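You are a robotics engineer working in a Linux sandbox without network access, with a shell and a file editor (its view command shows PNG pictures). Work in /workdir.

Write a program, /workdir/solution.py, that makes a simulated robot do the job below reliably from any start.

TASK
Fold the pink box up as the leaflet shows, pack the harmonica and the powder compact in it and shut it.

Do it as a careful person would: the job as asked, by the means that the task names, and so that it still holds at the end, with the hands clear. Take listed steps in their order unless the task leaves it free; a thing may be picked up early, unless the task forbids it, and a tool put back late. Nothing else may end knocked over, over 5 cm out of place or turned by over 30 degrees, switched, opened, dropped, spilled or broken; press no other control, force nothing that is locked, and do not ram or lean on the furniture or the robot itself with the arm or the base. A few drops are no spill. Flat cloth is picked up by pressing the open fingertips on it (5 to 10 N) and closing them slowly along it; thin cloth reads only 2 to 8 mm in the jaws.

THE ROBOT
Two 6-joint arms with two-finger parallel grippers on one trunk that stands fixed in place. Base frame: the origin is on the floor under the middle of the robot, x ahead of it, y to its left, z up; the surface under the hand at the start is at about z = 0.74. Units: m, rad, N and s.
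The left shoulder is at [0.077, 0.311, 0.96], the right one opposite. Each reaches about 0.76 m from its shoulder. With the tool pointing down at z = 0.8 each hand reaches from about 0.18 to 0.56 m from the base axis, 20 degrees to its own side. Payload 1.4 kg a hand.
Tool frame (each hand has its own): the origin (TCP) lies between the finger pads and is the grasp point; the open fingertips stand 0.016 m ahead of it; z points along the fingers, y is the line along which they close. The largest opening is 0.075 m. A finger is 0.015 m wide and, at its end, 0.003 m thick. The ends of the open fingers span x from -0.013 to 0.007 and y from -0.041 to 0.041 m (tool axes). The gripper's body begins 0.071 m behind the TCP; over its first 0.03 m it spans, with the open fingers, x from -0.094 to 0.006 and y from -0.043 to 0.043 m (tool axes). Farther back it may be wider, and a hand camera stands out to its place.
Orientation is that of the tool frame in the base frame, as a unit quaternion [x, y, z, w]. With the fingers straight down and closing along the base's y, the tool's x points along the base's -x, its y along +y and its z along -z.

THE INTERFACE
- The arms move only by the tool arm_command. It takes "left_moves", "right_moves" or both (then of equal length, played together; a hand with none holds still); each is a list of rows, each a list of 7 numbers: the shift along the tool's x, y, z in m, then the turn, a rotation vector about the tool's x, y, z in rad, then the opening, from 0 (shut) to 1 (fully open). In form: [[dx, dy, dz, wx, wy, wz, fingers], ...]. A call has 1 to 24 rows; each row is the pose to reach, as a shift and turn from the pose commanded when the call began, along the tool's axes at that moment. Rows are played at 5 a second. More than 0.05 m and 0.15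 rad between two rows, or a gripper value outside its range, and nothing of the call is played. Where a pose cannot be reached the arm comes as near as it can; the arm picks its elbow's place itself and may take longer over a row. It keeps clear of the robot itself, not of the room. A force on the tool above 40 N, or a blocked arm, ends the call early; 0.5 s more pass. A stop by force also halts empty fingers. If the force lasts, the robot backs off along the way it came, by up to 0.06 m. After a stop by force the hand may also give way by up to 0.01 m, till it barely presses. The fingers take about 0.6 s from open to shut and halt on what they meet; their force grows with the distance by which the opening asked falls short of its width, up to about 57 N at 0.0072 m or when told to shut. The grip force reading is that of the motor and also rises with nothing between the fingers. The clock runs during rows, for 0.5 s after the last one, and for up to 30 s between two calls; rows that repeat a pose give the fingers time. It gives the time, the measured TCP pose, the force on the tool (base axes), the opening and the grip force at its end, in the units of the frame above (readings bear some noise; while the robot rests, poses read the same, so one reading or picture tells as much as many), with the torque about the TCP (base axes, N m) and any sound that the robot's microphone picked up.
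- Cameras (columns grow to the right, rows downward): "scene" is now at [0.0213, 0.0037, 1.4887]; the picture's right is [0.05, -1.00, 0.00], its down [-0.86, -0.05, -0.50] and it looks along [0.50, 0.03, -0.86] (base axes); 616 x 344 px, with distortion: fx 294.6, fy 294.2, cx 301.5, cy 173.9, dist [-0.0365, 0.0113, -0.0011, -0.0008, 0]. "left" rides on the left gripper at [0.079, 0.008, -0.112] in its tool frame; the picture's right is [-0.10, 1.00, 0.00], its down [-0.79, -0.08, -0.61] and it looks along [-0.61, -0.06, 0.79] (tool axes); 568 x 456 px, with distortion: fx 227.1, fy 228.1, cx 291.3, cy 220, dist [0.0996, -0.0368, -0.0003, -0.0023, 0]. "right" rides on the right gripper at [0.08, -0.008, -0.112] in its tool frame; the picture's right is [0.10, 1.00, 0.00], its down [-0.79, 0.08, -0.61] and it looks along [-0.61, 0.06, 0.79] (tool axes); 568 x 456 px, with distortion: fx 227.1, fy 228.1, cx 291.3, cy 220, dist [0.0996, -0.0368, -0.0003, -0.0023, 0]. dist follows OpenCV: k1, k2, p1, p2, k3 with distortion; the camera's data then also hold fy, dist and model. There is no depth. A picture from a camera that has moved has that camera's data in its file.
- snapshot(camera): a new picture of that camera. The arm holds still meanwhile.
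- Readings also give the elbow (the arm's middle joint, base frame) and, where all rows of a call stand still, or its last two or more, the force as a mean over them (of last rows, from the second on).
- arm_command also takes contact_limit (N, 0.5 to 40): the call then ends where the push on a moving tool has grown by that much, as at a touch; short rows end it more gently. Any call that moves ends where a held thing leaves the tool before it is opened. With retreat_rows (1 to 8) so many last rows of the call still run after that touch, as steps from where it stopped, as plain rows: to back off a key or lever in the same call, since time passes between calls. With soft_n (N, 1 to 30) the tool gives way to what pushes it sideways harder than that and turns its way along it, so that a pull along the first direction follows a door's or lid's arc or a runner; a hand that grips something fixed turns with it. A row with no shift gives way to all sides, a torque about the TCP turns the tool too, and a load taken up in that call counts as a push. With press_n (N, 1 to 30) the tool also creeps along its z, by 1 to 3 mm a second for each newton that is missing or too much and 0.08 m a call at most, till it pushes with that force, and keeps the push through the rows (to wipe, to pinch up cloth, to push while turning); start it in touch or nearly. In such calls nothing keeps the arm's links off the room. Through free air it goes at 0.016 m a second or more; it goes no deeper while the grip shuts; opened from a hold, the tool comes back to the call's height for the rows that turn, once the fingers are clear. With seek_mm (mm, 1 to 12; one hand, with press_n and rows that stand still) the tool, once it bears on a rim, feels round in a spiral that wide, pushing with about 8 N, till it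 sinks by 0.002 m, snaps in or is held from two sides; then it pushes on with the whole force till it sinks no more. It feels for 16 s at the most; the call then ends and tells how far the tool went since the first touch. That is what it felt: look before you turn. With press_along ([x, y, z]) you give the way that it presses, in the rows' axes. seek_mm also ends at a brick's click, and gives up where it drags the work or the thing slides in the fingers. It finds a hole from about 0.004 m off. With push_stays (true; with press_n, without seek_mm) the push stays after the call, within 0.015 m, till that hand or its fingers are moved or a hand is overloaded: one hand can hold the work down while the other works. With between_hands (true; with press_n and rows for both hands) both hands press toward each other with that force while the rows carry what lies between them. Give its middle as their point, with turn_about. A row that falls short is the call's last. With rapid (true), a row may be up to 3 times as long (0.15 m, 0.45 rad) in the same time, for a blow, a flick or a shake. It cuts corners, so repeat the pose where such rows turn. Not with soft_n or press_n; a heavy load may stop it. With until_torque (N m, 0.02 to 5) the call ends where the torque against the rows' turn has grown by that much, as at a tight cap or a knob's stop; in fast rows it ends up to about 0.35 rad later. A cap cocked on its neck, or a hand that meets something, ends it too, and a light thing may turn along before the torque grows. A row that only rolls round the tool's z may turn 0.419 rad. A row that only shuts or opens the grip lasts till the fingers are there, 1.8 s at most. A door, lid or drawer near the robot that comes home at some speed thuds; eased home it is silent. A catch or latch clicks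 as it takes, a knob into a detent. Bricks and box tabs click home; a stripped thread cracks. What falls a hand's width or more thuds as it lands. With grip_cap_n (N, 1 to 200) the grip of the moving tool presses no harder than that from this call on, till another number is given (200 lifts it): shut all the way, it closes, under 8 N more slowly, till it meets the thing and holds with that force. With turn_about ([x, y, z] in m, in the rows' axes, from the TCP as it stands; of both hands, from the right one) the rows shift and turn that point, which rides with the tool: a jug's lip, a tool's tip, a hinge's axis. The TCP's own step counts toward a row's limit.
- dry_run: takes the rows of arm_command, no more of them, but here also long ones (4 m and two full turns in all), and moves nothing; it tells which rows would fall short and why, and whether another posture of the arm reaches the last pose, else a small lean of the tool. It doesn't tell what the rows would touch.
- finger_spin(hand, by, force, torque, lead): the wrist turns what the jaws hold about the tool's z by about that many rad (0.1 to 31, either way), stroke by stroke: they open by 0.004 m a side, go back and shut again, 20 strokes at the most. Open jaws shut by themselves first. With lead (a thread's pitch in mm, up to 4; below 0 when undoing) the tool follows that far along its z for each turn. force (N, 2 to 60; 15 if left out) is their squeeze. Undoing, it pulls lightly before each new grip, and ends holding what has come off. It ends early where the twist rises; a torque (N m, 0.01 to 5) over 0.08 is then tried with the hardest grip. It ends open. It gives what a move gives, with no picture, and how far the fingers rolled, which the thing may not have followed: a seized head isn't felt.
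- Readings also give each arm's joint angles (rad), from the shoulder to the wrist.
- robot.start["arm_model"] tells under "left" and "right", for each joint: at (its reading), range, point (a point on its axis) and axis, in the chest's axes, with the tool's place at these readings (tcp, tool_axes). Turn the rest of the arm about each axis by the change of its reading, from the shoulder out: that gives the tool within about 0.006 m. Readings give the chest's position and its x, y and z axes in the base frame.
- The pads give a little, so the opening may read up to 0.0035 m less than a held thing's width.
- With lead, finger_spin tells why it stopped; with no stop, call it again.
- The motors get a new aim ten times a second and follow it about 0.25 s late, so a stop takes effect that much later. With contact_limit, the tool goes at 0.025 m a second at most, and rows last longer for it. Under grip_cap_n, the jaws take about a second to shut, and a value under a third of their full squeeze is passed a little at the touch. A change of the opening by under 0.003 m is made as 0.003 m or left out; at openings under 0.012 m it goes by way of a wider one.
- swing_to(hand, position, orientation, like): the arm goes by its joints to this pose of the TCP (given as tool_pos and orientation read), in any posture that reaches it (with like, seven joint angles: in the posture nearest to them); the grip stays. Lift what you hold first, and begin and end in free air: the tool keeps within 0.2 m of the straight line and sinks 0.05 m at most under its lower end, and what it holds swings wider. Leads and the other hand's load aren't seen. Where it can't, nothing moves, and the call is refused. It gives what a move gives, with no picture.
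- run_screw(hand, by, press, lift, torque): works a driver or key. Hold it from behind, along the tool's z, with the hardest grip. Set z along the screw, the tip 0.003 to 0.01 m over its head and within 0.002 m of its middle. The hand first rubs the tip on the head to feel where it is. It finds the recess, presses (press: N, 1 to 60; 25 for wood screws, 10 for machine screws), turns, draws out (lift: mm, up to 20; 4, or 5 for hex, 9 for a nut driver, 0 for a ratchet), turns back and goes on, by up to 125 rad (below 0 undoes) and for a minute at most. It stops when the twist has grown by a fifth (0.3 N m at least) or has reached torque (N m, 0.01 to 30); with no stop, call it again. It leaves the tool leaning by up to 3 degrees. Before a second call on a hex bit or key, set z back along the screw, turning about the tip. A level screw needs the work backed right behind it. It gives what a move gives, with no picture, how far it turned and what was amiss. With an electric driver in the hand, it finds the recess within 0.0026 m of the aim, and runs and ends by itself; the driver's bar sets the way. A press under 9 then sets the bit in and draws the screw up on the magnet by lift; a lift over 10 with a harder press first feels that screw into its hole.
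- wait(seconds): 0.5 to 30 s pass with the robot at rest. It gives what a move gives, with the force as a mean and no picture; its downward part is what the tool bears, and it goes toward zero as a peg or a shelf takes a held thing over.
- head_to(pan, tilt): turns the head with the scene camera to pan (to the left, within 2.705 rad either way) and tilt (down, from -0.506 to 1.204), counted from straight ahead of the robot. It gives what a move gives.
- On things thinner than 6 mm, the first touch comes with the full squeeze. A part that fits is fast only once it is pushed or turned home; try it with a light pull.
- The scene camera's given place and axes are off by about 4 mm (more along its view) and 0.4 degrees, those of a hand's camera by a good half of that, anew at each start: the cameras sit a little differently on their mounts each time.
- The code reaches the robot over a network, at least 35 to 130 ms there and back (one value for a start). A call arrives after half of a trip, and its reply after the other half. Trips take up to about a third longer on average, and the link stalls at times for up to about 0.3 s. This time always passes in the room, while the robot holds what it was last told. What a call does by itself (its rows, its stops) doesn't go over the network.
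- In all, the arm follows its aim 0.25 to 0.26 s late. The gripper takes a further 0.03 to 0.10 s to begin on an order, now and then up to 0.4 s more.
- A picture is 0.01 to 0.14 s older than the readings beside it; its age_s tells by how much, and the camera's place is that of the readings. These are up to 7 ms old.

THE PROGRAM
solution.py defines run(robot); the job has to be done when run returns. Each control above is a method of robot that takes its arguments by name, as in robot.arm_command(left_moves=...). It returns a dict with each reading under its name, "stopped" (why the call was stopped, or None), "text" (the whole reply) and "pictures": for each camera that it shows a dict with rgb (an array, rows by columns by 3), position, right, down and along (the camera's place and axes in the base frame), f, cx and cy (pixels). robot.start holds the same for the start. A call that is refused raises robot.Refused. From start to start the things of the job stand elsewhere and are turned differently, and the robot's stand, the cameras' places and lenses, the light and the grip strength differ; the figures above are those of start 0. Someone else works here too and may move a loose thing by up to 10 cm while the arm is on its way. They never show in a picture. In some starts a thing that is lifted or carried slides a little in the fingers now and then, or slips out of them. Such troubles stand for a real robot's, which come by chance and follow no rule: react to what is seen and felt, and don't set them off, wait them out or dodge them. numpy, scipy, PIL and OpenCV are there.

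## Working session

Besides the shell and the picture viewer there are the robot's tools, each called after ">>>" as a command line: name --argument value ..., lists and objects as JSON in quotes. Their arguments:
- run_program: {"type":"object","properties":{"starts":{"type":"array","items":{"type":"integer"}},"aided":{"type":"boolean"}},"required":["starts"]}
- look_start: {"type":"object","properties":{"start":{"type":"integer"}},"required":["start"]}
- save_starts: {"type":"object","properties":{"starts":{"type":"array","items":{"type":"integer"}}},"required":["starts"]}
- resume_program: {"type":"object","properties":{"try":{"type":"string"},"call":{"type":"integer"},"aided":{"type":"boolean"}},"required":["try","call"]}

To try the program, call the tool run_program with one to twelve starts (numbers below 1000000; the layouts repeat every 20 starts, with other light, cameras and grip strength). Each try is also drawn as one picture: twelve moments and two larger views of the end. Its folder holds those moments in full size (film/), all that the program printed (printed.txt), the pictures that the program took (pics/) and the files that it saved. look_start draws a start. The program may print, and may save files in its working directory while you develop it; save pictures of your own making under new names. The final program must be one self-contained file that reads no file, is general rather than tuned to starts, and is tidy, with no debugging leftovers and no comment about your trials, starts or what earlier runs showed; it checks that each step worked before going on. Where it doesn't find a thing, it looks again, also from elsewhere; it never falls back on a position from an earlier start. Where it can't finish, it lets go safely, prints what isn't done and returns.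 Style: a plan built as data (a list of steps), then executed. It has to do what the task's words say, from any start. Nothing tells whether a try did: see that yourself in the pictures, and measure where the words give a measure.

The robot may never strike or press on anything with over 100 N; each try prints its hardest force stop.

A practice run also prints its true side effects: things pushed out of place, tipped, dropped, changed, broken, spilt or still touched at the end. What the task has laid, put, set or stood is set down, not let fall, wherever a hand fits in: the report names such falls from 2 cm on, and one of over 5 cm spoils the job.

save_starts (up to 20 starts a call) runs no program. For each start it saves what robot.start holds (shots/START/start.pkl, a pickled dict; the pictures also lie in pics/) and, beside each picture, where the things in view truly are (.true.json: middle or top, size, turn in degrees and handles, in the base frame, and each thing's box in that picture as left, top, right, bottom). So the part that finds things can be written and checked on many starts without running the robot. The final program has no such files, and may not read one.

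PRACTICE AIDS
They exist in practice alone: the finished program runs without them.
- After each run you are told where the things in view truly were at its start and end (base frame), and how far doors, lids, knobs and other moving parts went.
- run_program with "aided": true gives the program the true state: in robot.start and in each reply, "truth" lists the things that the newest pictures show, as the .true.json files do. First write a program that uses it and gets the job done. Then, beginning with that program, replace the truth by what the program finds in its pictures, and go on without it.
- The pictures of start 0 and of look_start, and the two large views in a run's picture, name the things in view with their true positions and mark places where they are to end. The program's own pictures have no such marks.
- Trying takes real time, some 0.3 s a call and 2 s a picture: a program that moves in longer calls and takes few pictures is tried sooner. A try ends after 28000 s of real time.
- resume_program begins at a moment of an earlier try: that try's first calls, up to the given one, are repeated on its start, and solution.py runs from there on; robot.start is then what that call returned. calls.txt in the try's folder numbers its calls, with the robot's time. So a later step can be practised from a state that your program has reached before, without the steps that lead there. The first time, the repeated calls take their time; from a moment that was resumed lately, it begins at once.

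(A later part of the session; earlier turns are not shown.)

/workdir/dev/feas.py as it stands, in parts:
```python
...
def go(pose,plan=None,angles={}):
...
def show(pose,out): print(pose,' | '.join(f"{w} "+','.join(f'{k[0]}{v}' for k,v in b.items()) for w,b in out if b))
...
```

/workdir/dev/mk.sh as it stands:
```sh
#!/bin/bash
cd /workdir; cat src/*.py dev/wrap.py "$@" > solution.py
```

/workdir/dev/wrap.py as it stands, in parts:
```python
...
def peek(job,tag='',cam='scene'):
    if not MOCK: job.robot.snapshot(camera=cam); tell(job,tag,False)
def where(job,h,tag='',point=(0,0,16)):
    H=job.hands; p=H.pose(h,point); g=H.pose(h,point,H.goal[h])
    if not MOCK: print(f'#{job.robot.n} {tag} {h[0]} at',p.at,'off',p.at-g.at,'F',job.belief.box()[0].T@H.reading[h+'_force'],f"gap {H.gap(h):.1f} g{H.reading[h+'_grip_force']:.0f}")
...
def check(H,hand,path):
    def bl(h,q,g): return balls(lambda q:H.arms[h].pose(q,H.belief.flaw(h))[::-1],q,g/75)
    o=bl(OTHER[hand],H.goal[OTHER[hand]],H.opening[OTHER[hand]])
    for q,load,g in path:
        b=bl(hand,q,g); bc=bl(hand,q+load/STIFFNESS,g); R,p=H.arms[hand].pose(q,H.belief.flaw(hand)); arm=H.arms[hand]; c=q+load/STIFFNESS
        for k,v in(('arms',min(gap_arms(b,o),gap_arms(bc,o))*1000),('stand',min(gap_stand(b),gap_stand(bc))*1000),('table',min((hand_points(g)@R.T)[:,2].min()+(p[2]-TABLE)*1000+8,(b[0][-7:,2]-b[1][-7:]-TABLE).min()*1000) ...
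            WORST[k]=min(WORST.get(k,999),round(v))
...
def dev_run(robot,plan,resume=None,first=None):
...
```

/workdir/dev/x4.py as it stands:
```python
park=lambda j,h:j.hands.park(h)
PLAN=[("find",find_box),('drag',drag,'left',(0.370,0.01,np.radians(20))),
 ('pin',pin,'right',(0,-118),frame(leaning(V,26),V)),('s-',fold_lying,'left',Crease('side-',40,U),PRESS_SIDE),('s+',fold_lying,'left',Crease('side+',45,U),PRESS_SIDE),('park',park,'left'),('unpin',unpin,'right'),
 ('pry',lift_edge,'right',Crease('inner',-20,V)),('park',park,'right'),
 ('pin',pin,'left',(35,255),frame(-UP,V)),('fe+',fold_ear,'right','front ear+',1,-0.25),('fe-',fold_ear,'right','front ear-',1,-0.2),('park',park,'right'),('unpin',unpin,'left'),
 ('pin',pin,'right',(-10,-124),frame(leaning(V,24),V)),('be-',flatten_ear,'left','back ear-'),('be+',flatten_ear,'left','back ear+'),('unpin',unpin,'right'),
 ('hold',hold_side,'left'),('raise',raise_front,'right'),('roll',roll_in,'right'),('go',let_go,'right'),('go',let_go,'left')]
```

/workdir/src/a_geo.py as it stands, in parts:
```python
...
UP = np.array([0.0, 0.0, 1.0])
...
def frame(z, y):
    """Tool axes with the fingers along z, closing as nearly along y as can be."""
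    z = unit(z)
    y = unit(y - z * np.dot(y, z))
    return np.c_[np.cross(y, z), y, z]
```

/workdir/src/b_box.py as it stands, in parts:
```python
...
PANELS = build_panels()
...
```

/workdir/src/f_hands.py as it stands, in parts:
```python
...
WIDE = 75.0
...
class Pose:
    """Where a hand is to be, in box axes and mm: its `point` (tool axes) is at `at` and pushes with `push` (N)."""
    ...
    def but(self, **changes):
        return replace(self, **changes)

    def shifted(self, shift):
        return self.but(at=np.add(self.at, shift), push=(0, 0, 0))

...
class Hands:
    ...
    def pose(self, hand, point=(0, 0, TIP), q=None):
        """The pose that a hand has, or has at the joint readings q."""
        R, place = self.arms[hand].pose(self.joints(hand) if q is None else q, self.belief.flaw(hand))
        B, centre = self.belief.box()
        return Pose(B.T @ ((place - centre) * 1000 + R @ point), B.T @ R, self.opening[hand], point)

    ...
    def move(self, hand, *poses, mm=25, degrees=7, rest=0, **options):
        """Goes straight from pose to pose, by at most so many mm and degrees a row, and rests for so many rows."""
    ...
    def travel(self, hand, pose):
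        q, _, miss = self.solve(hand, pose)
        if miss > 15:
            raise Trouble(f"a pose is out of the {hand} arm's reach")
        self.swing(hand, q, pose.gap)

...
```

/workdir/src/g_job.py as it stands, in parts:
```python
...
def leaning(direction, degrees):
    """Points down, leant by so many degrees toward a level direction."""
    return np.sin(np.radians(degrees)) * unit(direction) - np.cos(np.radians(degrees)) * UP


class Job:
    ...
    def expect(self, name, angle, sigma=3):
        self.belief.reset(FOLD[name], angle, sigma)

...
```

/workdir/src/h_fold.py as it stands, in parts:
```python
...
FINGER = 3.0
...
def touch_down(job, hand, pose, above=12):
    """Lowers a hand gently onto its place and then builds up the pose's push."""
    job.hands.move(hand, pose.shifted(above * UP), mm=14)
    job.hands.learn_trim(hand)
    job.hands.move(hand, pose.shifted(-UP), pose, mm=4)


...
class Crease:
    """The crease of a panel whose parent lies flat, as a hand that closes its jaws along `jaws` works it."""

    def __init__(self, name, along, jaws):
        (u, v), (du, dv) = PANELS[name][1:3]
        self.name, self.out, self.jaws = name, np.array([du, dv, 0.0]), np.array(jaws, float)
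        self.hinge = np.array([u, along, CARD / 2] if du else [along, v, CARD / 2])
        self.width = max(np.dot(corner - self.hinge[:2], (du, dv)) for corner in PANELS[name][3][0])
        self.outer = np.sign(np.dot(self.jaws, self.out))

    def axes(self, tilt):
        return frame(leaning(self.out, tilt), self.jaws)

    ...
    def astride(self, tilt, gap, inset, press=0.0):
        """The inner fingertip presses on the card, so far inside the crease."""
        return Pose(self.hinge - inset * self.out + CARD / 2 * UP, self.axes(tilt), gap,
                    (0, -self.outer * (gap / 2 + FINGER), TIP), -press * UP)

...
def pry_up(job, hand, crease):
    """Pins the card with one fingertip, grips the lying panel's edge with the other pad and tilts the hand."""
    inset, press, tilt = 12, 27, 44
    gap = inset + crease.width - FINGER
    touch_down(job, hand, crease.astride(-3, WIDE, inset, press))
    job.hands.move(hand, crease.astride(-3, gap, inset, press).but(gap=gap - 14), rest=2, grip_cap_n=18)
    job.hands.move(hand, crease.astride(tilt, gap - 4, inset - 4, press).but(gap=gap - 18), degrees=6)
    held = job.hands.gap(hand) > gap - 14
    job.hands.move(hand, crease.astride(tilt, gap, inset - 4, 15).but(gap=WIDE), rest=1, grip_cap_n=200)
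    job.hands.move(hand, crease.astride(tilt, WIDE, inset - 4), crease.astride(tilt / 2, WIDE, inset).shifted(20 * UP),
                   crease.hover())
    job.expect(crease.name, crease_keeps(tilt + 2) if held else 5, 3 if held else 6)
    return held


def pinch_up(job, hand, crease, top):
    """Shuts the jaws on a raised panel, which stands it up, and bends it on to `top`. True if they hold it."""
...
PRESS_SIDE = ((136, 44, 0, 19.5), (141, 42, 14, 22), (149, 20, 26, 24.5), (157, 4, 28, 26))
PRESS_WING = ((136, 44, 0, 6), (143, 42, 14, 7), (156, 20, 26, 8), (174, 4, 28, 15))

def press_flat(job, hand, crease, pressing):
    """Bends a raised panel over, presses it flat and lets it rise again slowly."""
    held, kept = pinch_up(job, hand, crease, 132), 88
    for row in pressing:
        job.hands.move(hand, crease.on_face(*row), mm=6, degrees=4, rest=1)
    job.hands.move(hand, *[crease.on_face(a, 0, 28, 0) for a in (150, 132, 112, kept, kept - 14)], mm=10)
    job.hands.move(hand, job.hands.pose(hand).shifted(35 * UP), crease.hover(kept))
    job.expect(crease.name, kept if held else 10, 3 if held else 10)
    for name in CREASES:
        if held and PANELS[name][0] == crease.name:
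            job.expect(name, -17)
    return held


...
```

```bash
cd /workdir; cat dev/feas.py dev/clear.py dev/mock.py dev/load.py dev/show.py dev/col.py; cat /tmp/f.py
```

```text
"""python3 dev/feas.py x,y,yaw ... [steps=a:b] [v] : runs PLAN of solution.py kinematically at these box poses"""
import sys,types,os,itertools; sys.path.insert(0,'/workdir/dev')
from mock import *
os.makedirs('/tmp/mock',exist_ok=True); os.chdir('/tmp/mock')
M=types.ModuleType('sol'); sys.modules['sol']=M; G=M.__dict__; G['MOCK']=True
exec(compile(open('/workdir/solution.py').read().replace('miss > 15','False'),'/workdir/solution.py','exec'),G)
VERB='v' in sys.argv; LIM={'miss':-2,'table':4,'limit':-10,'arms':25,'stand':15}
_s=G['Hands'].solve; BAD=[]
def solve(self,h,pose,seed=None):
    r=_s(self,h,pose,seed)
    if r[2]>3: BAD.append((round(r[2]),h[0],np.round(pose.at),np.round(pose.axes[:,2],2).tolist(),np.round(r[0],2).tolist()))
    return r
G['Hands'].solve=solve
def go(pose,plan=None,angles={}):
    job=G['JOB']=G['Job'](G['Spy'](Mock(17,G))); job.belief.mean[:3]=[pose[0]/1000,pose[1]/1000,np.radians(pose[2])]
    for n,a in angles.items(): job.belief.mean[G['FOLD'][n]]=a
    for h in('left','right'): job.hands.park(h)
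    out=[]
    for i,(what,step,*args) in enumerate(plan or G['PLAN'][1:]):
        G['WORST'].clear(); BAD.clear()
        try: step(job,*args)
        except G['Trouble'] as e: G['WORST']['T'+str(e)[:20]]=-99
        bad={k:v for k,v in G['WORST'].items() if v<LIM.get(k,0)}; out.append((what,bad))
        if VERB and BAD: print('    ',what,len(BAD),*max(BAD,key=lambda b:b[0]))
    return out
def show(pose,out): print(pose,' | '.join(f"{w} "+','.join(f'{k[0]}{v}' for k,v in b.items()) for w,b in out if b))
if __name__=='__main__':
    for a in sys.argv[1:]:
        if ',' in a:
            for p in itertools.product(*[map(float,x.split('/')) for x in a.split(',')]): show(p,go(p))
"""hand-vs-card clearance; exec after the src code"""
def hand_cloud(g):
    P=[]
    for z in list(np.arange(16,-42,-4.))+[-42,-50]:
        xe=np.interp(-z,[-16,15,30,42],[-6,-35,-55,-94])
        for f in np.linspace(0,1,max(3,int((6-xe)/8))):
            t=3+(16-max(z,-42))*.364*(1-f*.85)
            P+=[(6+(xe-6)*f,s*(g/2+tt),z) for s in(-1,1) for tt in(0,t)]
    P+=[(x,y,z) for x in np.linspace(-94,6,11) for y in np.linspace(-43,43,9) for z in(-55,-71,-85,-100) if z==-55 or x in(-94,6) or abs(y)==43]
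    P+=[(x,y,z) for x in np.linspace(62,100,5) for y in np.linspace(-21,21,5) for z in(-100,-115,-130)]+[(x,0,-110) for x in range(10,62,8)]
    P+=[(-44+29*np.cos(a),29*np.sin(a),z) for a in np.arange(0,6.2,.5) for z in range(-110,-200,-15)]
    return np.array(P,float)
def cloud(pose): return (hand_cloud(pose.gap)-pose.point)@pose.axes.T+pose.at
def card_gaps(P,angles):
    out={}
    for n,(R,t) in panel_poses({**dict.fromkeys(CREASES,0),**angles}).items():
        Q=(P-t)@R; best=1e9
        for piece in PANELS[n][3]:
            C=np.array(piece,float); E=np.roll(C,-1,0)-C; d=Q[:,None,:2]-C; s=np.clip((d*E).sum(2)/(E*E).sum(1),0,1)
            dist=np.linalg.norm(d-s[...,None]*E,axis=2).min(1); cr=E[:,0]*d[...,1]-E[:,1]*d[...,0]
            dist[(cr>=0).all(1)|(cr<=0).all(1)]=0; dw=abs(Q[:,2]-1.5)-1.5
            best=min(best,np.where(dist>0,np.hypot(dist,np.maximum(dw,0)),dw).min())
        out[n]=best
    return out
def near(pose,angles,within=12): return {k:round(v) for k,v in {**card_gaps(cloud(pose),angles),'table':cloud(pose)[:,2].min()}.items() if v<within}
TRAY={'side+':88,'side-':88,'front ear+':90,'front ear-':90,'back ear+':90,'back ear-':90}
import sys,pickle,json,numpy as np,os
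from scipy.spatial.transform import Rotation as Rot
sys.path.insert(0,'/workdir/dev')
class Refused(Exception): pass
class Mock:
    Refused=Refused
    def __init__(s,n,G):
        s.G=G; s.start=pickle.load(open(f'/workdir/shots/{n}/start.pkl','rb'))
        s.start['truth']=json.load(open(f'/workdir/shots/{n}/pics/000_scene.true.json'))['things']
        s.o={k:v for k,v in s.start.items() if k not in('pictures','arm_model')}; s.o['stopped']=None; s.o['text']=''; s.n=0; s.rows=0
    def arm_command(s,left_moves=None,right_moves=None,**k):
        s.n+=1; H=s.G['JOB'].hands
        for h,m in(('left',left_moves),('right',right_moves)):
            if not m: continue
            s.rows+=len(m); assert len(m)<=24; a=np.zeros(7); a[[0,1,3,4,5,6]]=H.goal[h]; s.o[h+'_joint angles']=list(a); s.o[h+'_finger_gap']=H.opening[h]/1000
        return dict(s.o)
    def wait(s,seconds): s.n+=1; return dict(s.o)
    def head_to(s,pan,tilt): s.n+=1; return dict(s.o)
    def snapshot(s,camera): s.n+=1; return dict(pictures={camera:None},truth=s.start['truth'],text='',stopped=None)
if __name__=='__main__':
    os.makedirs('/tmp/mock',exist_ok=True); os.chdir('/tmp/mock'); import types; M=types.ModuleType('sol'); sys.modules['sol']=M; G=M.__dict__; G['MOCK']=True; exec(compile(open('/workdir/solution.py').read(),'/workdir/solution.py','exec'),G)
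    for n in sys.argv[1:]: r=Mock(int(n),G); G['run'](r); print('start',n,'calls',r.n,'rows',r.rows)
import sys,glob,pickle,json,time,os
for f in sorted(glob.glob('/workdir/src/*.py')): exec(compile(open(f).read(),f,'exec'))
from PIL import Image
np.set_printoptions(precision=4, suppress=True, linewidth=200,legacy='1.25')
def start(n):
    s=pickle.load(open(f'/workdir/shots/{n}/start.pkl','rb')); s['truth']=json.load(open(f'/workdir/shots/{n}/pics/000_scene.true.json'))['things']; return s
def thing(o,name): return next((t for t in o['truth'] if t['name']==name),None)
def grid(ims,c,path='/workdir/v/a.png',scale=1):
    h=max(i.shape[0] for i in ims); w=max(i.shape[1] for i in ims); W=np.zeros((h*((len(ims)+c-1)//c),w*c,3),np.uint8)
    for k,i in enumerate(ims): W[h*(k//c):h*(k//c)+i.shape[0],w*(k%c):w*(k%c)+i.shape[1]]=i.clip(0,255)
    Image.fromarray(cv2.resize(W,None,fx=scale,fy=scale,interpolation=cv2.INTER_AREA if scale<1 else cv2.INTER_CUBIC)).save(path)
def overlay(V,poses,ang,agree):
    im=V.rgb.clip(0,255).astype(np.uint8).copy(); R,t=(np.array([p[i] for p in poses.values()])[EDGE_PANEL[agree]] for i in (0,1))
    cov=V.draw_box(poses,ang)[0]; im[cv2.Canny((cov*255).astype(np.uint8),50,150)>0]=(0,0,255)
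    for x,y in V.pixels(np.einsum('nij,nj->ni',R,EDGE_POINT[agree])+t): cv2.circle(im,(int(round(x)),int(round(y))),1,(0,255,0),-1)
    return im
TRUE={'side+':'right side','side-':'left side','front ear+':'right front ear','front ear-':'left front ear','back ear+':'right back ear','back ear-':'left back ear','front':'front wall','rim':'wall top','inner':'inner wall','back':'back wall','lid':'lid','flap':'lid flap','wing+':'right lid wing','wing-':'left lid wing'}
def looks(run):
    d=glob.glob(f'/workdir/runs/{run}*')[0]; S=pickle.load(open(sorted(glob.glob(d+'/state_*.pkl'))[0],'rb'))
    L={l['n']:l for l in pickle.load(open(d+'/looks.pkl','rb'))}
    for l in L.values(): l['true']={n:t['now'] for t in l['truth'] for n,tn in TRUE.items() if t['name']=='pink box '+tn}
    return Belief(S['start']),L
import sys,glob,os
from PIL import Image
run=sorted(glob.glob('/workdir/runs/'+(sys.argv[1] if sys.argv[1]!='-' else '')+'*'))[-1]
fs={int(os.path.basename(f).split('_')[0]):f for f in sorted(glob.glob(run+'/pics/*.png'))}
if len(sys.argv)<3: print(run,[os.path.basename(f)[:-4] for f in fs.values()]); sys.exit()
ims=[]
for a in sys.argv[2:]:
    a,*crop=a.split(':'); f=fs[int(a)]
    im=Image.open(f).convert('RGB')
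    if crop: im=im.crop(tuple(map(int,crop[0].split(','))))
    elif 'scene' in f: im=im.crop((170,70,430,265))
    else: im=im.crop((40,0,528,366))
    ims.append(im.resize((480,int(480*im.height/im.width)),Image.LANCZOS))
n=len(ims); c=min(n,3) if n!=4 else 2; h=max(i.height for i in ims)
W=Image.new('RGB',(480*c,h*((n+c-1)//c)))
for i,im in enumerate(ims): W.paste(im,(480*(i%c),h*(i//c)))
W.save('/workdir/v/a.png')
SPH=np.array([[0, 0, -36, 7, -102, 20], [0, 0, -40, 0, -145, 28], [0, 0, -83, 30, -83, 12], [0, 0, -76, -24, -79, 16], [0, 0, -16, 40, -77, 5], [0, 0, -8, -28, -81, 15], [0, 1, -7, 0, 17, 8], [0, 1, 3, 3, -7, 6], [0, 1, 2, 16, -51, 9], [0, 1, -48, 21, -33, 1], [0, 1, -90, 21, -51, 2], [0, 0, 86, -1, -122, 12], [1, 0, -47, 2, -172, 29], [2, 0, -115, -3, -163, 32], [2, 0, -114, -2, -192, 28], [3, 0, -42, -1, -234, 48], [3, 0, -37, -1, -290, 37], [3, 0, -35, 7, -357, 33], [3, 0, -8, -22, -437, 35]],float)
def balls(K,q,g):
    q=np.array(q,float); F=[]
    for j,val in ((None,0),(5,0),(4,np.pi/2),(3,0)):
        if j is not None: q[j]=val
        F.append(K.fk(q))
    C=[];r=[]
    for f,fi,x,y,z,rr in SPH:
        for sg in ((1,-1) if fi else (1,)):
            p,R=F[int(f)]; C.append(p+R@np.array([x,sg*(y+fi*37.5*g),z])/1000); r.append(rr/1000)
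    return np.array(C),np.array(r)
def gap_arms(a,b): return (np.linalg.norm(a[0][:,None]-b[0][None],axis=2)-a[1][:,None]-b[1][None]).min()
def gap_stand(a):
    C,r=a; dx=C[:,0]-0.163; dz=np.maximum(C[:,2]-0.863,0.70-C[:,2])
    return (np.hypot(np.maximum(dx,0),np.maximum(dz,0))+np.minimum(np.maximum(dx,dz),0)-r).min()
import sys; sys.path.insert(0,'/workdir/dev'); sys.argv=['x']
from feas import *
exec(open('/workdir/dev/clear.py').read(),G); A={**G['TRAY'],'front':90,'rim':82,'inner':98}
LIM['arms']=40; LIM['stand']=25
for p in [(345,-60,0),(360,-60,0),(360,-100,5),(370,-60,8),(345,-120,0),(360,0,0),(335,-100,-8)]: show(p,go((358,22,18),G['LID']((p[0]/1000,p[1]/1000,np.radians(p[2]))),A))
```

View /workdir/start0/pics/000_scene.png

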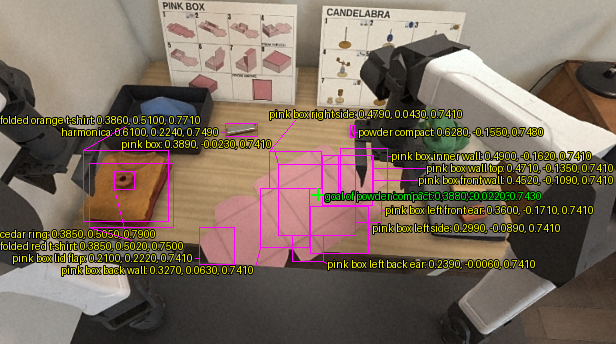

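```bash
cd /workdir; export OMP_NUM_THREADS=1; cat > /tmp/f.py <<'E'
import sys; sys.path.insert(0,'/workdir/dev'); sys.argv=['x']
from feas import *
exec(open('/workdir/dev/clear.py').read(),G); A={**G['TRAY'],'front':90,'rim':82,'inner':98}
LIM['arms']=40; LIM['stand']=20
C=G['Crease'];U=G['U'];V=G['V']
import time;t=time.time()
for x in (330,350,370):
 for y in (-120,-60,0):
  for yaw in (-25,-15,-5):
    p=(x,y,yaw)
    show(p,go(p,[(n+('U' if j>0 else 'u'),G['fold_lying'],'left',C('wing'+n,226,j*U),G['PRESS_WING']) for n in '-+' for j in (1,)],A))
print(time.time()-t)
E
python3 /tmp/f.py
```

```text
(330, -120, -25) -U m-72,s12 | +U m-75
(330, -120, -15) -U m-56,s-10 | +U m-15
(330, -120, -5) -U m-4,s-27
(330, -60, -25) -U m-19,s7 | +U m-6
(330, -60, -15) -U m-9,s-15
(330, -60, -5) -U s-31
(330, 0, -25) -U m-12,s2
(330, 0, -15) -U m-3,s-21
(330, 0, -5) -U s-37
(350, -120, -25) -U m-74 | +U m-18
(350, -120, -15) -U m-75,s7 | +U m-27
(350, -120, -5) -U m-9,s-11
(350, -60, -25) -U m-77 | +U m-33
(350, -60, -15) -U m-14,s2
(350, -60, -5) -U m-3,s-14
(350, 0, -25) -U m-56,s19 | +U m-5
(350, 0, -15) -U m-8,s-4
(350, 0, -5) -U s-20
(370, -120, -25) -U m-73 | +U m-29
(370, -120, -15) -U m-72 | +U m-72
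(370, -120, -5) -U m-49,s6 | +U m-5
(370, -60, -25) -U m-71 | +U m-76
(370, -60, -15) -U m-19,s19 | +U m-6
(370, -60, -5) -U m-8,s2
(370, 0, -25) -U m-73 | +U m-31
(370, 0, -15) -U m-13,s14
(370, 0, -5) -U m-3,s-4
20.668327808380127
```

```bash
cd /workdir; export OMP_NUM_THREADS=1; cat > /tmp/g.py <<'E'
import sys; sys.path.insert(0,'/workdir/dev'); sys.argv=['x']
from feas import *
exec(open('/workdir/dev/clear.py').read(),G); A={**G['TRAY'],'front':90,'rim':82,'inner':98}
LIM['arms']=40; LIM['stand']=20
C=G['Crease'];U=G['U'];V=G['V']; H=G['Hands']; _m=H.move
def mv(self,hand,*poses,**k):
    G['WORST'].clear(); _m(self,hand,*poses,**k); W=G['WORST']
    q=self.goal[hand]; b=G['balls'](lambda q:self.arms[hand].pose(q)[::-1],q+self.load[hand]/G['STIFFNESS'],self.opening[hand]/75); i=np.argmin(b[0][:,0]-b[1])
    print(np.round(poses[-1].at),np.round(poses[-1].axes[:,2],2).tolist(),poses[-1].gap,W['stand'],W['miss'],i,(b[0][i]*1000).round())
H.move=mv
go((360,-60,-3),[('w',G['fold_lying'],'left',C('wing-',226,U),G['PRESS_WING'])],A)
E
python3 /tmp/g.py
```

```text
[-65. 226.  48.] [0.05, -0.0, -1.0] 75.0 35 0 23 [ 137.  203. 1190.]
[-65. 226.  15.] [0.05, -0.0, -1.0] 75.0 35 0 23 [ 155.  187. 1175.]
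[-65. 226.   3.] [0.05, -0.0, -1.0] 75.0 -10 0 23 [ 173.  171. 1155.]
[-65. 226.   3.] [0.05, -0.0, -1.0] 46.0 3 0 23 [ 178.  170. 1154.]
[-69. 226.   3.] [-0.69, 0.0, -0.72] 42.0 23 0 23 [ 313.  143. 1059.]
[-69. 226.   3.] [-0.69, 0.0, -0.72] 75.0 80 0 7 [281. 153. 734.]
[-65. 226.  48.] [0.05, -0.0, -1.0] 75.0 35 0 23 [ 137.  203. 1190.]
[-134.  226.   42.] [-0.0, 0.0, -1.0] 75.0 41 0 23 [ 161.  190. 1180.]
[-134.  226.   17.] [-0.0, 0.0, -1.0] 75.0 48 0 23 [ 174.  179. 1167.]
[-44. 226.  40.] [-0.67, 0.0, -0.74] 0 52 0 23 [ 325.  149. 1066.]
[-51. 226.  29.] [-0.69, 0.0, -0.72] 0 149 -3 23 [ 327.  151. 1066.]
[-48. 226.  26.] [-0.67, 0.0, -0.74] 14 150 -1 23 [ 331.  150. 1058.]
[-43. 226.  18.] [-0.34, 0.0, -0.94] 26 153 0 23 [ 280.  160. 1119.]
[-39. 226.   7.] [-0.07, 0.0, -1.0] 28 145 0 23 [ 241.  166. 1138.]
[-89. 226.  38.] [-0.0, 0.0, -1.0] 28 91 0 23 [ 172.  189. 1180.]
[-65. 226. 101.] [0.05, -0.0, -1.0] 75.0 45 0 23 [ 114.  223. 1206.]
[-105.  226.  139.] [0.05, -0.0, -1.0] 75.0 57 0 23 [ 101.  234. 1216.]
```

```bash
cd /workdir; export OMP_NUM_THREADS=1; python3 - <<'E'
s=open('src/h_fold.py').read()
s=s.replace('''    inset, press, tilt = 12, 27, 44
    gap = inset + crease.width - FINGER
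    touch_down(job, hand, crease.astride(-3, WIDE, inset, press))''','''    inset, press, tilt = 12, 27, crease.tilt
    gap = inset + crease.width - FINGER
    touch_down(job, hand, crease.astride(-3, min(WIDE, gap + 8), inset, press))''')
s=s.replace('''    def __init__(self, name, along, jaws):
        (u, v), (du, dv) = PANELS[name][1:3]
''','''    def __init__(self, name, along, jaws, tilt=44):
        (u, v), (du, dv) = PANELS[name][1:3]
        self.tilt = tilt
''')
s=s.replace('''PRESS_WING = ((136, 44, 0, 6), (143, 42, 14, 7), (156, 20, 26, 8), (174, 4, 28, 15))''','''PRESS_WING = ((130, 38, 0, 8), (139, 34, 14, 9), (156, 16, 26, 10), (176, 2, 28, 18))''')
s=s.replace("held, kept = pinch_up(job, hand, crease, 132), 88","held, kept = pinch_up(job, hand, crease, pressing[0][0] - 4), 88")
open('src/h_fold.py','w').write(s)
E
cat > dev/y1.py <<'E'
def seat(job,hand):
    for n,a in (("front",90),("rim",82),("inner",98)): job.expect(n,a,0.5)
    top=Pose((-10,-71.5,63),frame(leaning(V,10),U),0)
    job.hands.travel(hand,top.shifted(70*UP)); job.hands.move(hand,top.shifted(40*UP)); job.check(hand)
    touch_down(job,hand,top.but(push=-8*UP)); where(job,hand); peek(job)
    for f in (16,26): job.hands.move(hand,top.but(push=-f*UP),rest=2); where(job,hand); peek(job)
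    job.hands.move(hand,top,top.shifted(60*UP)); peek(job)
def LID(goal): return [('seat',seat,'right'),('hf',hold_front,'right'),('slide',slide_held,'right',goal),('w-',fold_lying,'left',Crease('wing-',226,U,41),PRESS_WING),('w+',fold_lying,'left',Crease('wing+',226,U),PRESS_WING),
  ('flap',lift_edge,'left',Crease('flap',0,V))]
def run(robot): dev_run(robot,LID((0.372,-0.06,np.radians(-5))),('060_start10',201),0)
E
dev/mk.sh dev/x4.py dev/y1.py; cat > /tmp/f.py <<'E'
import sys; sys.path.insert(0,'/workdir/dev'); sys.argv=['x']
from feas import *
exec(open('/workdir/dev/clear.py').read(),G); A={**G['TRAY'],'front':90,'rim':82,'inner':98}
LIM['arms']=40; LIM['stand']=25
for p in itertools.product((360,372,384),(-110,-60,0),(-5,)): show(p,go((358,22,18),G['LID']((p[0]/1000,p[1]/1000,np.radians(p[2]))),A))
E
python3 /tmp/f.py
```

```text
(360, -110, -5) w- s5
(360, -60, -5) w- s2
(360, 0, -5) w- s-4
(372, -110, -5) w- m-3,s15 | w+ m-4
(372, -60, -5) w- s12
(372, 0, -5) w- s6
(384, -110, -5) w- m-6 | w+ m-7
(384, -60, -5) w- s22
(384, 0, -5) w- s17
```

>>> resume_program --try "060_start10" --call 201 --aided true

```text
start 10: the program ran to its end; ended at 422 s after 49 calls; force stops 0; side effects: parcel box front is still touched; parcel box inner is still touched; parcel box lid is still touched; picture: runs/061_start10/film.png
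truly, at the start (base frame, m): pink box middle [0.351, 0.054, 0.741], turned 23.0 degrees; harmonica middle [0.589, 0.187, 0.749], turned -7.0 degrees; pink box inside top [0.35, 0.056, 0.743], turned 23.0 degrees; powder compact middle [0.608, -0.156, 0.748], turned -63.0 degrees; cedar ring middle [0.335, 0.505, 0.79], turned -81.0 degrees; folded orange t-shirt middle [0.336, 0.51, 0.771], turned -89.0 degrees; folded red t-shirt middle [0.335, 0.502, 0.75], turned -91.0 degrees; pink box left front ear middle [0.29, -0.084, 0.741], turned to -0.0 degrees (shut 90.0, open 0.0); pink box wall top middle [0.406, -0.074, 0.741], turned to -0.0 degrees (shut 90.0, open 0.0); pink box inner wall middle [0.419, -0.104, 0.741], turned to -0.0 degrees (shut 90.0, open 0.0); pink box front wall middle [0.393, -0.044, 0.741], turned to -0.0 degrees (shut 90.0, open 0.0); pink box left side middle [0.249, 0.01, 0.741], turned to -0.0 degrees (shut 90.0, open 0.0); pink box right front ear middle [0.494, 0.004, 0.741], turned to -0.0 degrees (shut 90.0, open 0.0); pink box lid flap middle [0.232, 0.333, 0.741], turned to 0.0 degrees (shut 90.0, open 0.0); pink box left back ear middle [0.209, 0.105, 0.741], turned to 0.0 degrees (shut 90.0, open 0.0); blue shorts middle [0.571, 0.48, 0.775], its own corners (two of the hem, then the upper outer ends) [[0.522, 0.496, 0.745], [0.564, 0.38, 0.745], [0.605, 0.428, 0.745], [0.602, 0.473, 0.745]], the middle of its top edge [0.665, 0.509, 0.749], 26% lying open
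truly, at the end (base frame, m): pink box middle [0.373, -0.051, 0.742], turned -6.0 degrees; harmonica middle [0.589, 0.187, 0.749], turned -7.0 degrees; pink box inside top [0.374, -0.049, 0.744], turned -6.0 degrees; pink box inner wall middle [0.366, -0.121, 0.773], turned to 95.9 degrees (shut 90.0, open 0.0); pink box front wall middle [0.366, -0.127, 0.772], turned to 89.6 degrees (shut 90.0, open 0.0); pink box wall top middle [0.366, -0.124, 0.801], turned to 84.5 degrees (shut 90.0, open 0.0); pink box left front ear middle [0.314, -0.118, 0.772], turned to 89.6 degrees (shut 90.0, open 0.0); pink box right lid wing middle [0.494, 0.148, 0.745], turned to 9.5 degrees (shut 90.0, open 0.0); pink box lid middle [0.395, 0.155, 0.742], turned to 0.7 degrees (shut 90.0, open 0.0); pink box left side middle [0.292, -0.042, 0.773], turned to 89.5 degrees (shut 90.0, open 0.0); pink box lid flap middle [0.405, 0.251, 0.742], turned to 0.6 degrees (shut 90.0, open 0.0); pink box right side middle [0.454, -0.059, 0.772], turned to 91.2 degrees (shut 90.0, open 0.0); pink box back wall middle [0.385, 0.055, 0.742], turned to -1.0 degrees (shut 90.0, open 0.0); pink box left back ear middle [0.329, 0.028, 0.773], turned to 89.6 degrees (shut 90.0, open 0.0); pink box left lid wing middle [0.321, 0.167, 0.765], turned to 96.0 degrees (shut 90.0, open 0.0); pink box right back ear middle [0.432, 0.016, 0.771], turned to 91.1 degrees (shut 90.0, open 0.0)
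truly, parts that move: pink box left front ear turns from 90 (shut) to 0 (open) degrees: -0 at the start, -0 to 91.1 on the way, 89.6 at the end; pink box wall top turns from 90 (shut) to 0 (open) degrees: -0 at the start, -0 to 98.2 on the way, 84.5 at the end; pink box inner wall turns from 90 (shut) to 0 (open) degrees: -0 at the start, -0 to 102.5 on the way, 95.9 at the end; pink box front wall turns from 90 (shut) to 0 (open) degrees: -0 at the start, -0 to 90.5 on the way, 89.6 at the end; pink box left side turns from 90 (shut) to 0 (open) degrees: -0 at the start, -0 to 90.2 on the way, 89.5 at the end; pink box right front ear turns from 90 (shut) to 0 (open) degrees: -0 at the start, -0 to 90.1 on the way, 89.6 at the end; pink box lid flap turns from 90 (shut) to 0 (open) degrees: 0 at the start, 0 to 0.6 on the way, 0.6 at the end; pink box left back ear turns from 90 (shut) to 0 (open) degrees: 0 at the start, 0 to 89.8 on the way, 89.6 at the end
== 0 seat @201 t=339.5
#204 r(48, 85) box(355,23,18) err[-0.4 -2.9  0.5] rim=80/82 inner=99/98
  #206 ! heard: click, click
#206  r at [-10.1 -70.9  63.2] off [-0.1  0.6  0.2] F [ 2.6 -0.9  7.3] gap 0.0 g39
#207  box(355,23,18)
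#208  r at [-10.7 -71.8  61.6] off [-0.7 -0.3 -1.4] F [ 1.1 -0.3 14.7] gap 0.0 g39
#209  box(355,23,18)
#210  r at [-14.2 -72.2  59. ] off [-4.2 -0.7 -4. ] F [ 1.1 -1.3 25.6] gap 0.0 g39
#211  box(355,23,18) rim=84 inner=96
#213  box(354,23,18)
== 1 hf @213 t=354.3
#216 r(153, 228) box(354,23,18) err[-0.1 -3.8  0.3]
== 2 slide @219 t=364.6
#222 s(266, 357) box(372,-49,-4) err[ 0.7 -6.2 -0.5]
== 3 w- @222 t=369.5
#225 l(90, 223) box(372,-49,-4) err[-2.4 -6.7 -0.9]
#232 l(117, 227) box(372,-49,-4) err[-1.2 -7.2 -0.9] w-=18/19
#242 l(117, 242) box(374,-51,-6) err[-0.7 -5.7 -0.2] w-=96/88
== 4 w+ @243 t=407.6
#246 l(108, 277) box(374,-51,-6) err[-0.3 -4.4 -0.1]
  #250 STOP in row 8 (left hand): the arm was blocked; the commanded pose is no
FAILED in w+ Trouble('the left arm was stopped: stopped in row 8 (left hand): the arm was blocked; the commanded pose is now the measured one')
```

```bash
cd /workdir; tail -9 runs/061_start10/calls.txt | cut -c1-260; python3 dev/show.py 061; python3 dev/show.py 061 2>/dev/null | wc -c; ls runs/061_start10/film
```

```text
242 406.3 s snapshot
243 407.6 s arm_command
244 410.8 s arm_command
245 412.0 s arm_command
246 412.2 s snapshot
247 414.1 s arm_command
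248 417.3 s arm_command
249 418.7 s arm_command
250 421.5 s arm_command
/workdir/runs/061_start10 ['247_scene', '250_right', '253_scene', '255_scene', '257_scene', '259_scene', '262_right', '268_scene', '271_left', '278_left', '289_left', '294_left']
179
00_302s.png
01_318s.png
02_335s.png
03_340s.png
04_349s.png
05_351s.png
06_352s.png
07_354s.png
08_370s.png
09_391s.png
10_412s.png
11_422s.png
```

View /workdir/runs/061_start10/film.png

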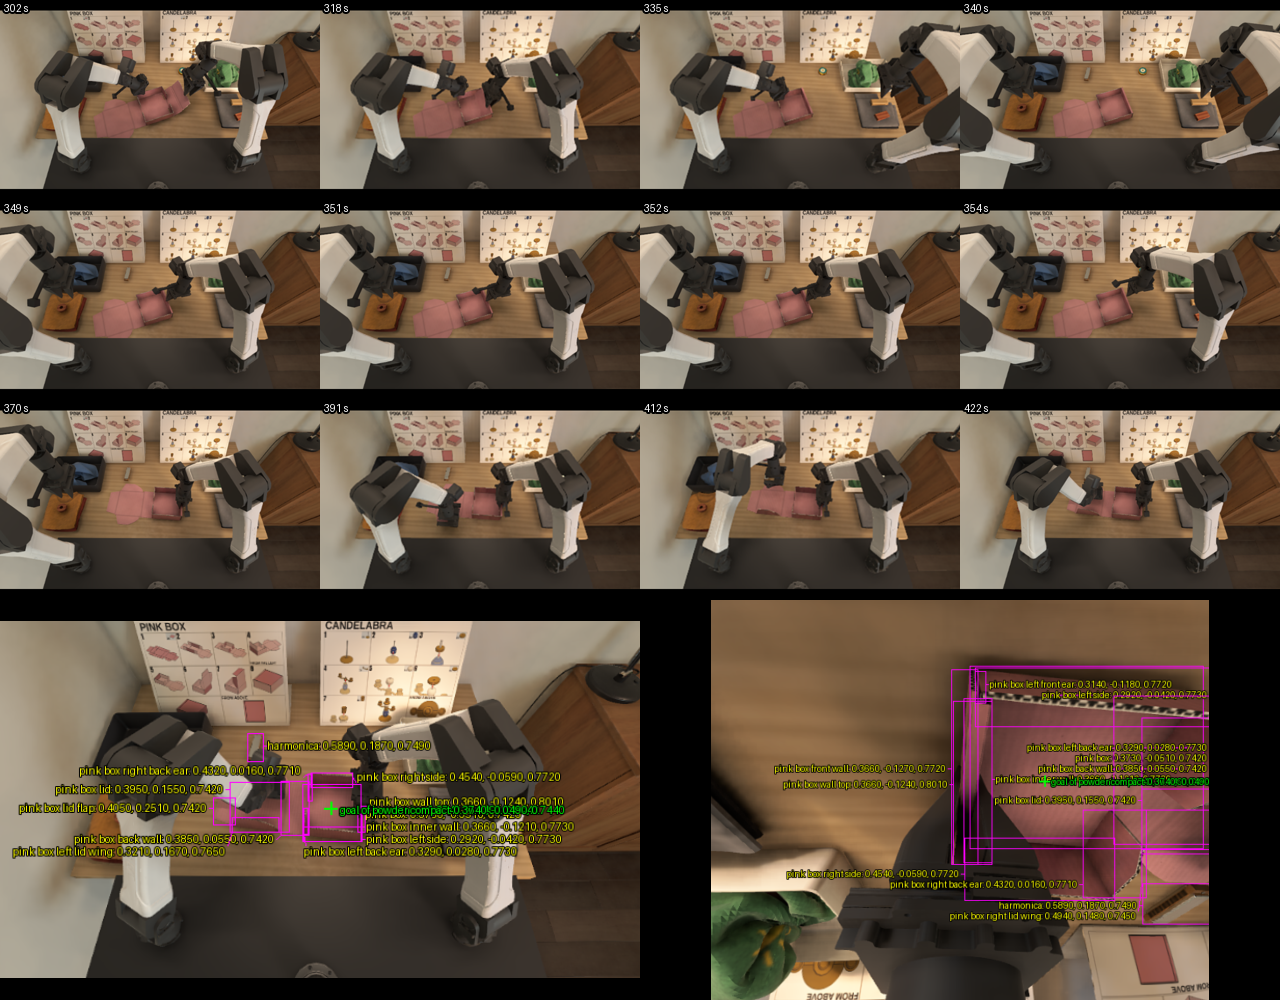

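```bash
cd /workdir; export OMP_NUM_THREADS=1; cat > /tmp/g.py <<'E'
import sys; sys.path.insert(0,'/workdir/dev'); sys.argv=['x']
from feas import *
exec(open('/workdir/dev/clear.py').read(),G); A={**G['TRAY'],'front':90,'rim':82,'inner':98}
np.set_printoptions(precision=2,suppress=True,linewidth=200)
C=G['Crease'];U=G['U'];V=G['V']; H=G['Hands']; _m=H.move
def mv(self,hand,*poses,**k):
    _m(self,hand,*poses,**k)
    if np.linalg.norm(poses[-1].push)>22:
        q=self.goal[hand]; a=self.arms[hand]; c=q+self.load[hand]/G['STIFFNESS']; R0,p0=a.pose(q); R1,p1=a.pose(c)
        print('  ',np.round(poses[-1].at),np.round(poses[-1].axes[:,2],2).tolist(),'dq',c-q,'dp',round(np.linalg.norm(p1-p0)*1000),'dR',round(np.degrees(np.linalg.norm(G['to_rotvec'](R0.T@R1)))),'q',q)
H.move=mv
for p,h,c,P in (((374,-51,-6),'left',C('wing-',226,U,41),'PRESS_WING'),((374,-51,-6),'left',C('wing+',226,U),'PRESS_WING'),((370,10,20),'left',C('side+',45,U),'PRESS_SIDE'),((370,10,20),'left',C('side-',40,U),'PRESS_SIDE')):
    print(c.name); go(p,[('w',G['fold_lying'],h,c,G[P])],A)
print('inner');go((370,10,20),[('w',G['lift_edge'],'right',C('inner',-20,V))],A)
E
python3 /tmp/g.py; grep -h -i "blocked" runs/*/printed.txt | sort | uniq -c | head; python3 dev/show.py 061 289 294
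```

```text
wing-
   [-65. 226.   3.] [0.05, -0.0, -1.0] dq [ 0.    0.09  0.06  0.06 -0.17  0.01] dp 72 dR 15 q [ 0.62  0.4   2.36  0.33  1.6  -1.06]
   [-65. 226.   3.] [0.05, -0.0, -1.0] dq [ 0.    0.09  0.06  0.05 -0.16  0.01] dp 70 dR 15 q [ 0.61  0.41  2.35  0.34  1.6  -1.06]
   [-69. 226.   3.] [-0.66, 0.0, -0.75] dq [ 0.    0.09  0.02 -0.41 -0.02 -0.08] dp 104 dR 19 q [ 0.45  0.99  1.44  1.4   1.35 -1.31]
wing+
   [ 65. 226.   3.] [-0.05, -0.0, -1.0] dq [ 0.    0.14  0.06 -0.16 -0.08 -0.01] dp 80 dR 5 q [ 0.39  1.05  1.14  1.    1.56 -1.29]
   [ 65. 226.   3.] [-0.05, -0.0, -1.0] dq [ 0.    0.14  0.06 -0.15 -0.08 -0.01] dp 80 dR 5 q [ 0.39  1.03  1.17  0.98  1.56 -1.28]
   [ 69. 226.   3.] [0.69, 0.0, -0.72] dq [ 0.    0.13  0.08  0.34 -0.16  0.08] dp 175 dR 33 q [ 0.51  0.62  2.27 -0.48  1.85 -1.27]
side+
   [70. 45.  3.] [-0.05, -0.0, -1.0] dq [ 0.    0.14  0.06 -0.18  0.03 -0.01] dp 77 dR 2 q [ 0.53  1.09  1.06  1.02  1.53 -0.69]
   [70. 45.  3.] [-0.05, -0.0, -1.0] dq [ 0.    0.14  0.06 -0.18  0.02 -0.01] dp 76 dR 2 q [ 0.54  1.08  1.08  1.01  1.53 -0.68]
   [74. 45.  3.] [0.69, 0.0, -0.72] dq [ 0.    0.13  0.07  0.07 -0.28  0.08] dp 120 dR 21 q [ 0.81  0.79  1.81  0.18  2.26 -0.54]
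   [43. 45. 26.] [0.34, 0.0, -0.94] dq [ 0.03  0.12  0.07  0.06 -0.3   0.06] dp 110 dR 22 q [ 0.82  0.73  1.71  0.56  1.89 -0.42]
   [40. 45. 21.] [0.07, 0.0, -1.0] dq [ 0.02  0.13  0.07  0.   -0.19  0.03] dp 92 dR 16 q [ 0.72  0.8   1.54  0.77  1.63 -0.5 ]
side-
   [-70.  40.   3.] [0.05, -0.0, -1.0] dq [ 0.    0.11  0.05 -0.09 -0.15  0.01] dp 61 dR 10 q [ 1.03  0.72  1.78  0.63  1.62 -0.19]
   [-70.  40.   3.] [0.05, -0.0, -1.0] dq [ 0.    0.11  0.05 -0.09 -0.15  0.01] dp 60 dR 9 q [ 1.03  0.72  1.78  0.63  1.62 -0.2 ]
   [-74.  40.   3.] [-0.69, 0.0, -0.72] dq [ 0.    0.11  0.03 -0.33  0.16 -0.08] dp 98 dR 16 q [ 0.7   1.07  1.24  1.28  0.92 -0.67]
   [-43.  40.  26.] [-0.34, 0.0, -0.94] dq [-0.03  0.09  0.03 -0.29  0.2  -0.06] dp 85 dR 15 q [ 0.69  0.93  1.35  1.05  1.27 -0.56]
   [-40.  40.  21.] [-0.07, 0.0, -1.0] dq [-0.02  0.11  0.04 -0.19  0.1  -0.03] dp 58 dR 6 q [ 0.78  0.79  1.56  0.82  1.51 -0.44]
inner
   [ -20. -130.    3.] [-0.0, 0.05, -1.0] dq [ 0.    0.12  0.06 -0.12  0.14 -0.01] dp 64 dR 8 q [0.36 0.82 1.59 0.73 1.52 0.01]
   [ -20. -130.    3.] [-0.0, 0.05, -1.0] dq [ 0.    0.12  0.06 -0.12  0.13 -0.01] dp 64 dR 8 q [0.37 0.82 1.59 0.73 1.52 0.02]
   [ -20. -134.    3.] [0.0, -0.69, -0.72] dq [ 0.    0.12  0.04 -0.27 -0.21  0.08] dp 96 dR 15 q [0.7  1.06 1.25 1.15 2.28 0.47]
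      1   #250 STOP in row 8 (left hand): the arm was blocked; the commanded pose is no
      1 FAILED in w+ Trouble('the left arm was stopped: stopped in row 8 (left hand): the arm was blocked; the commanded pose is now the measured one') 
```

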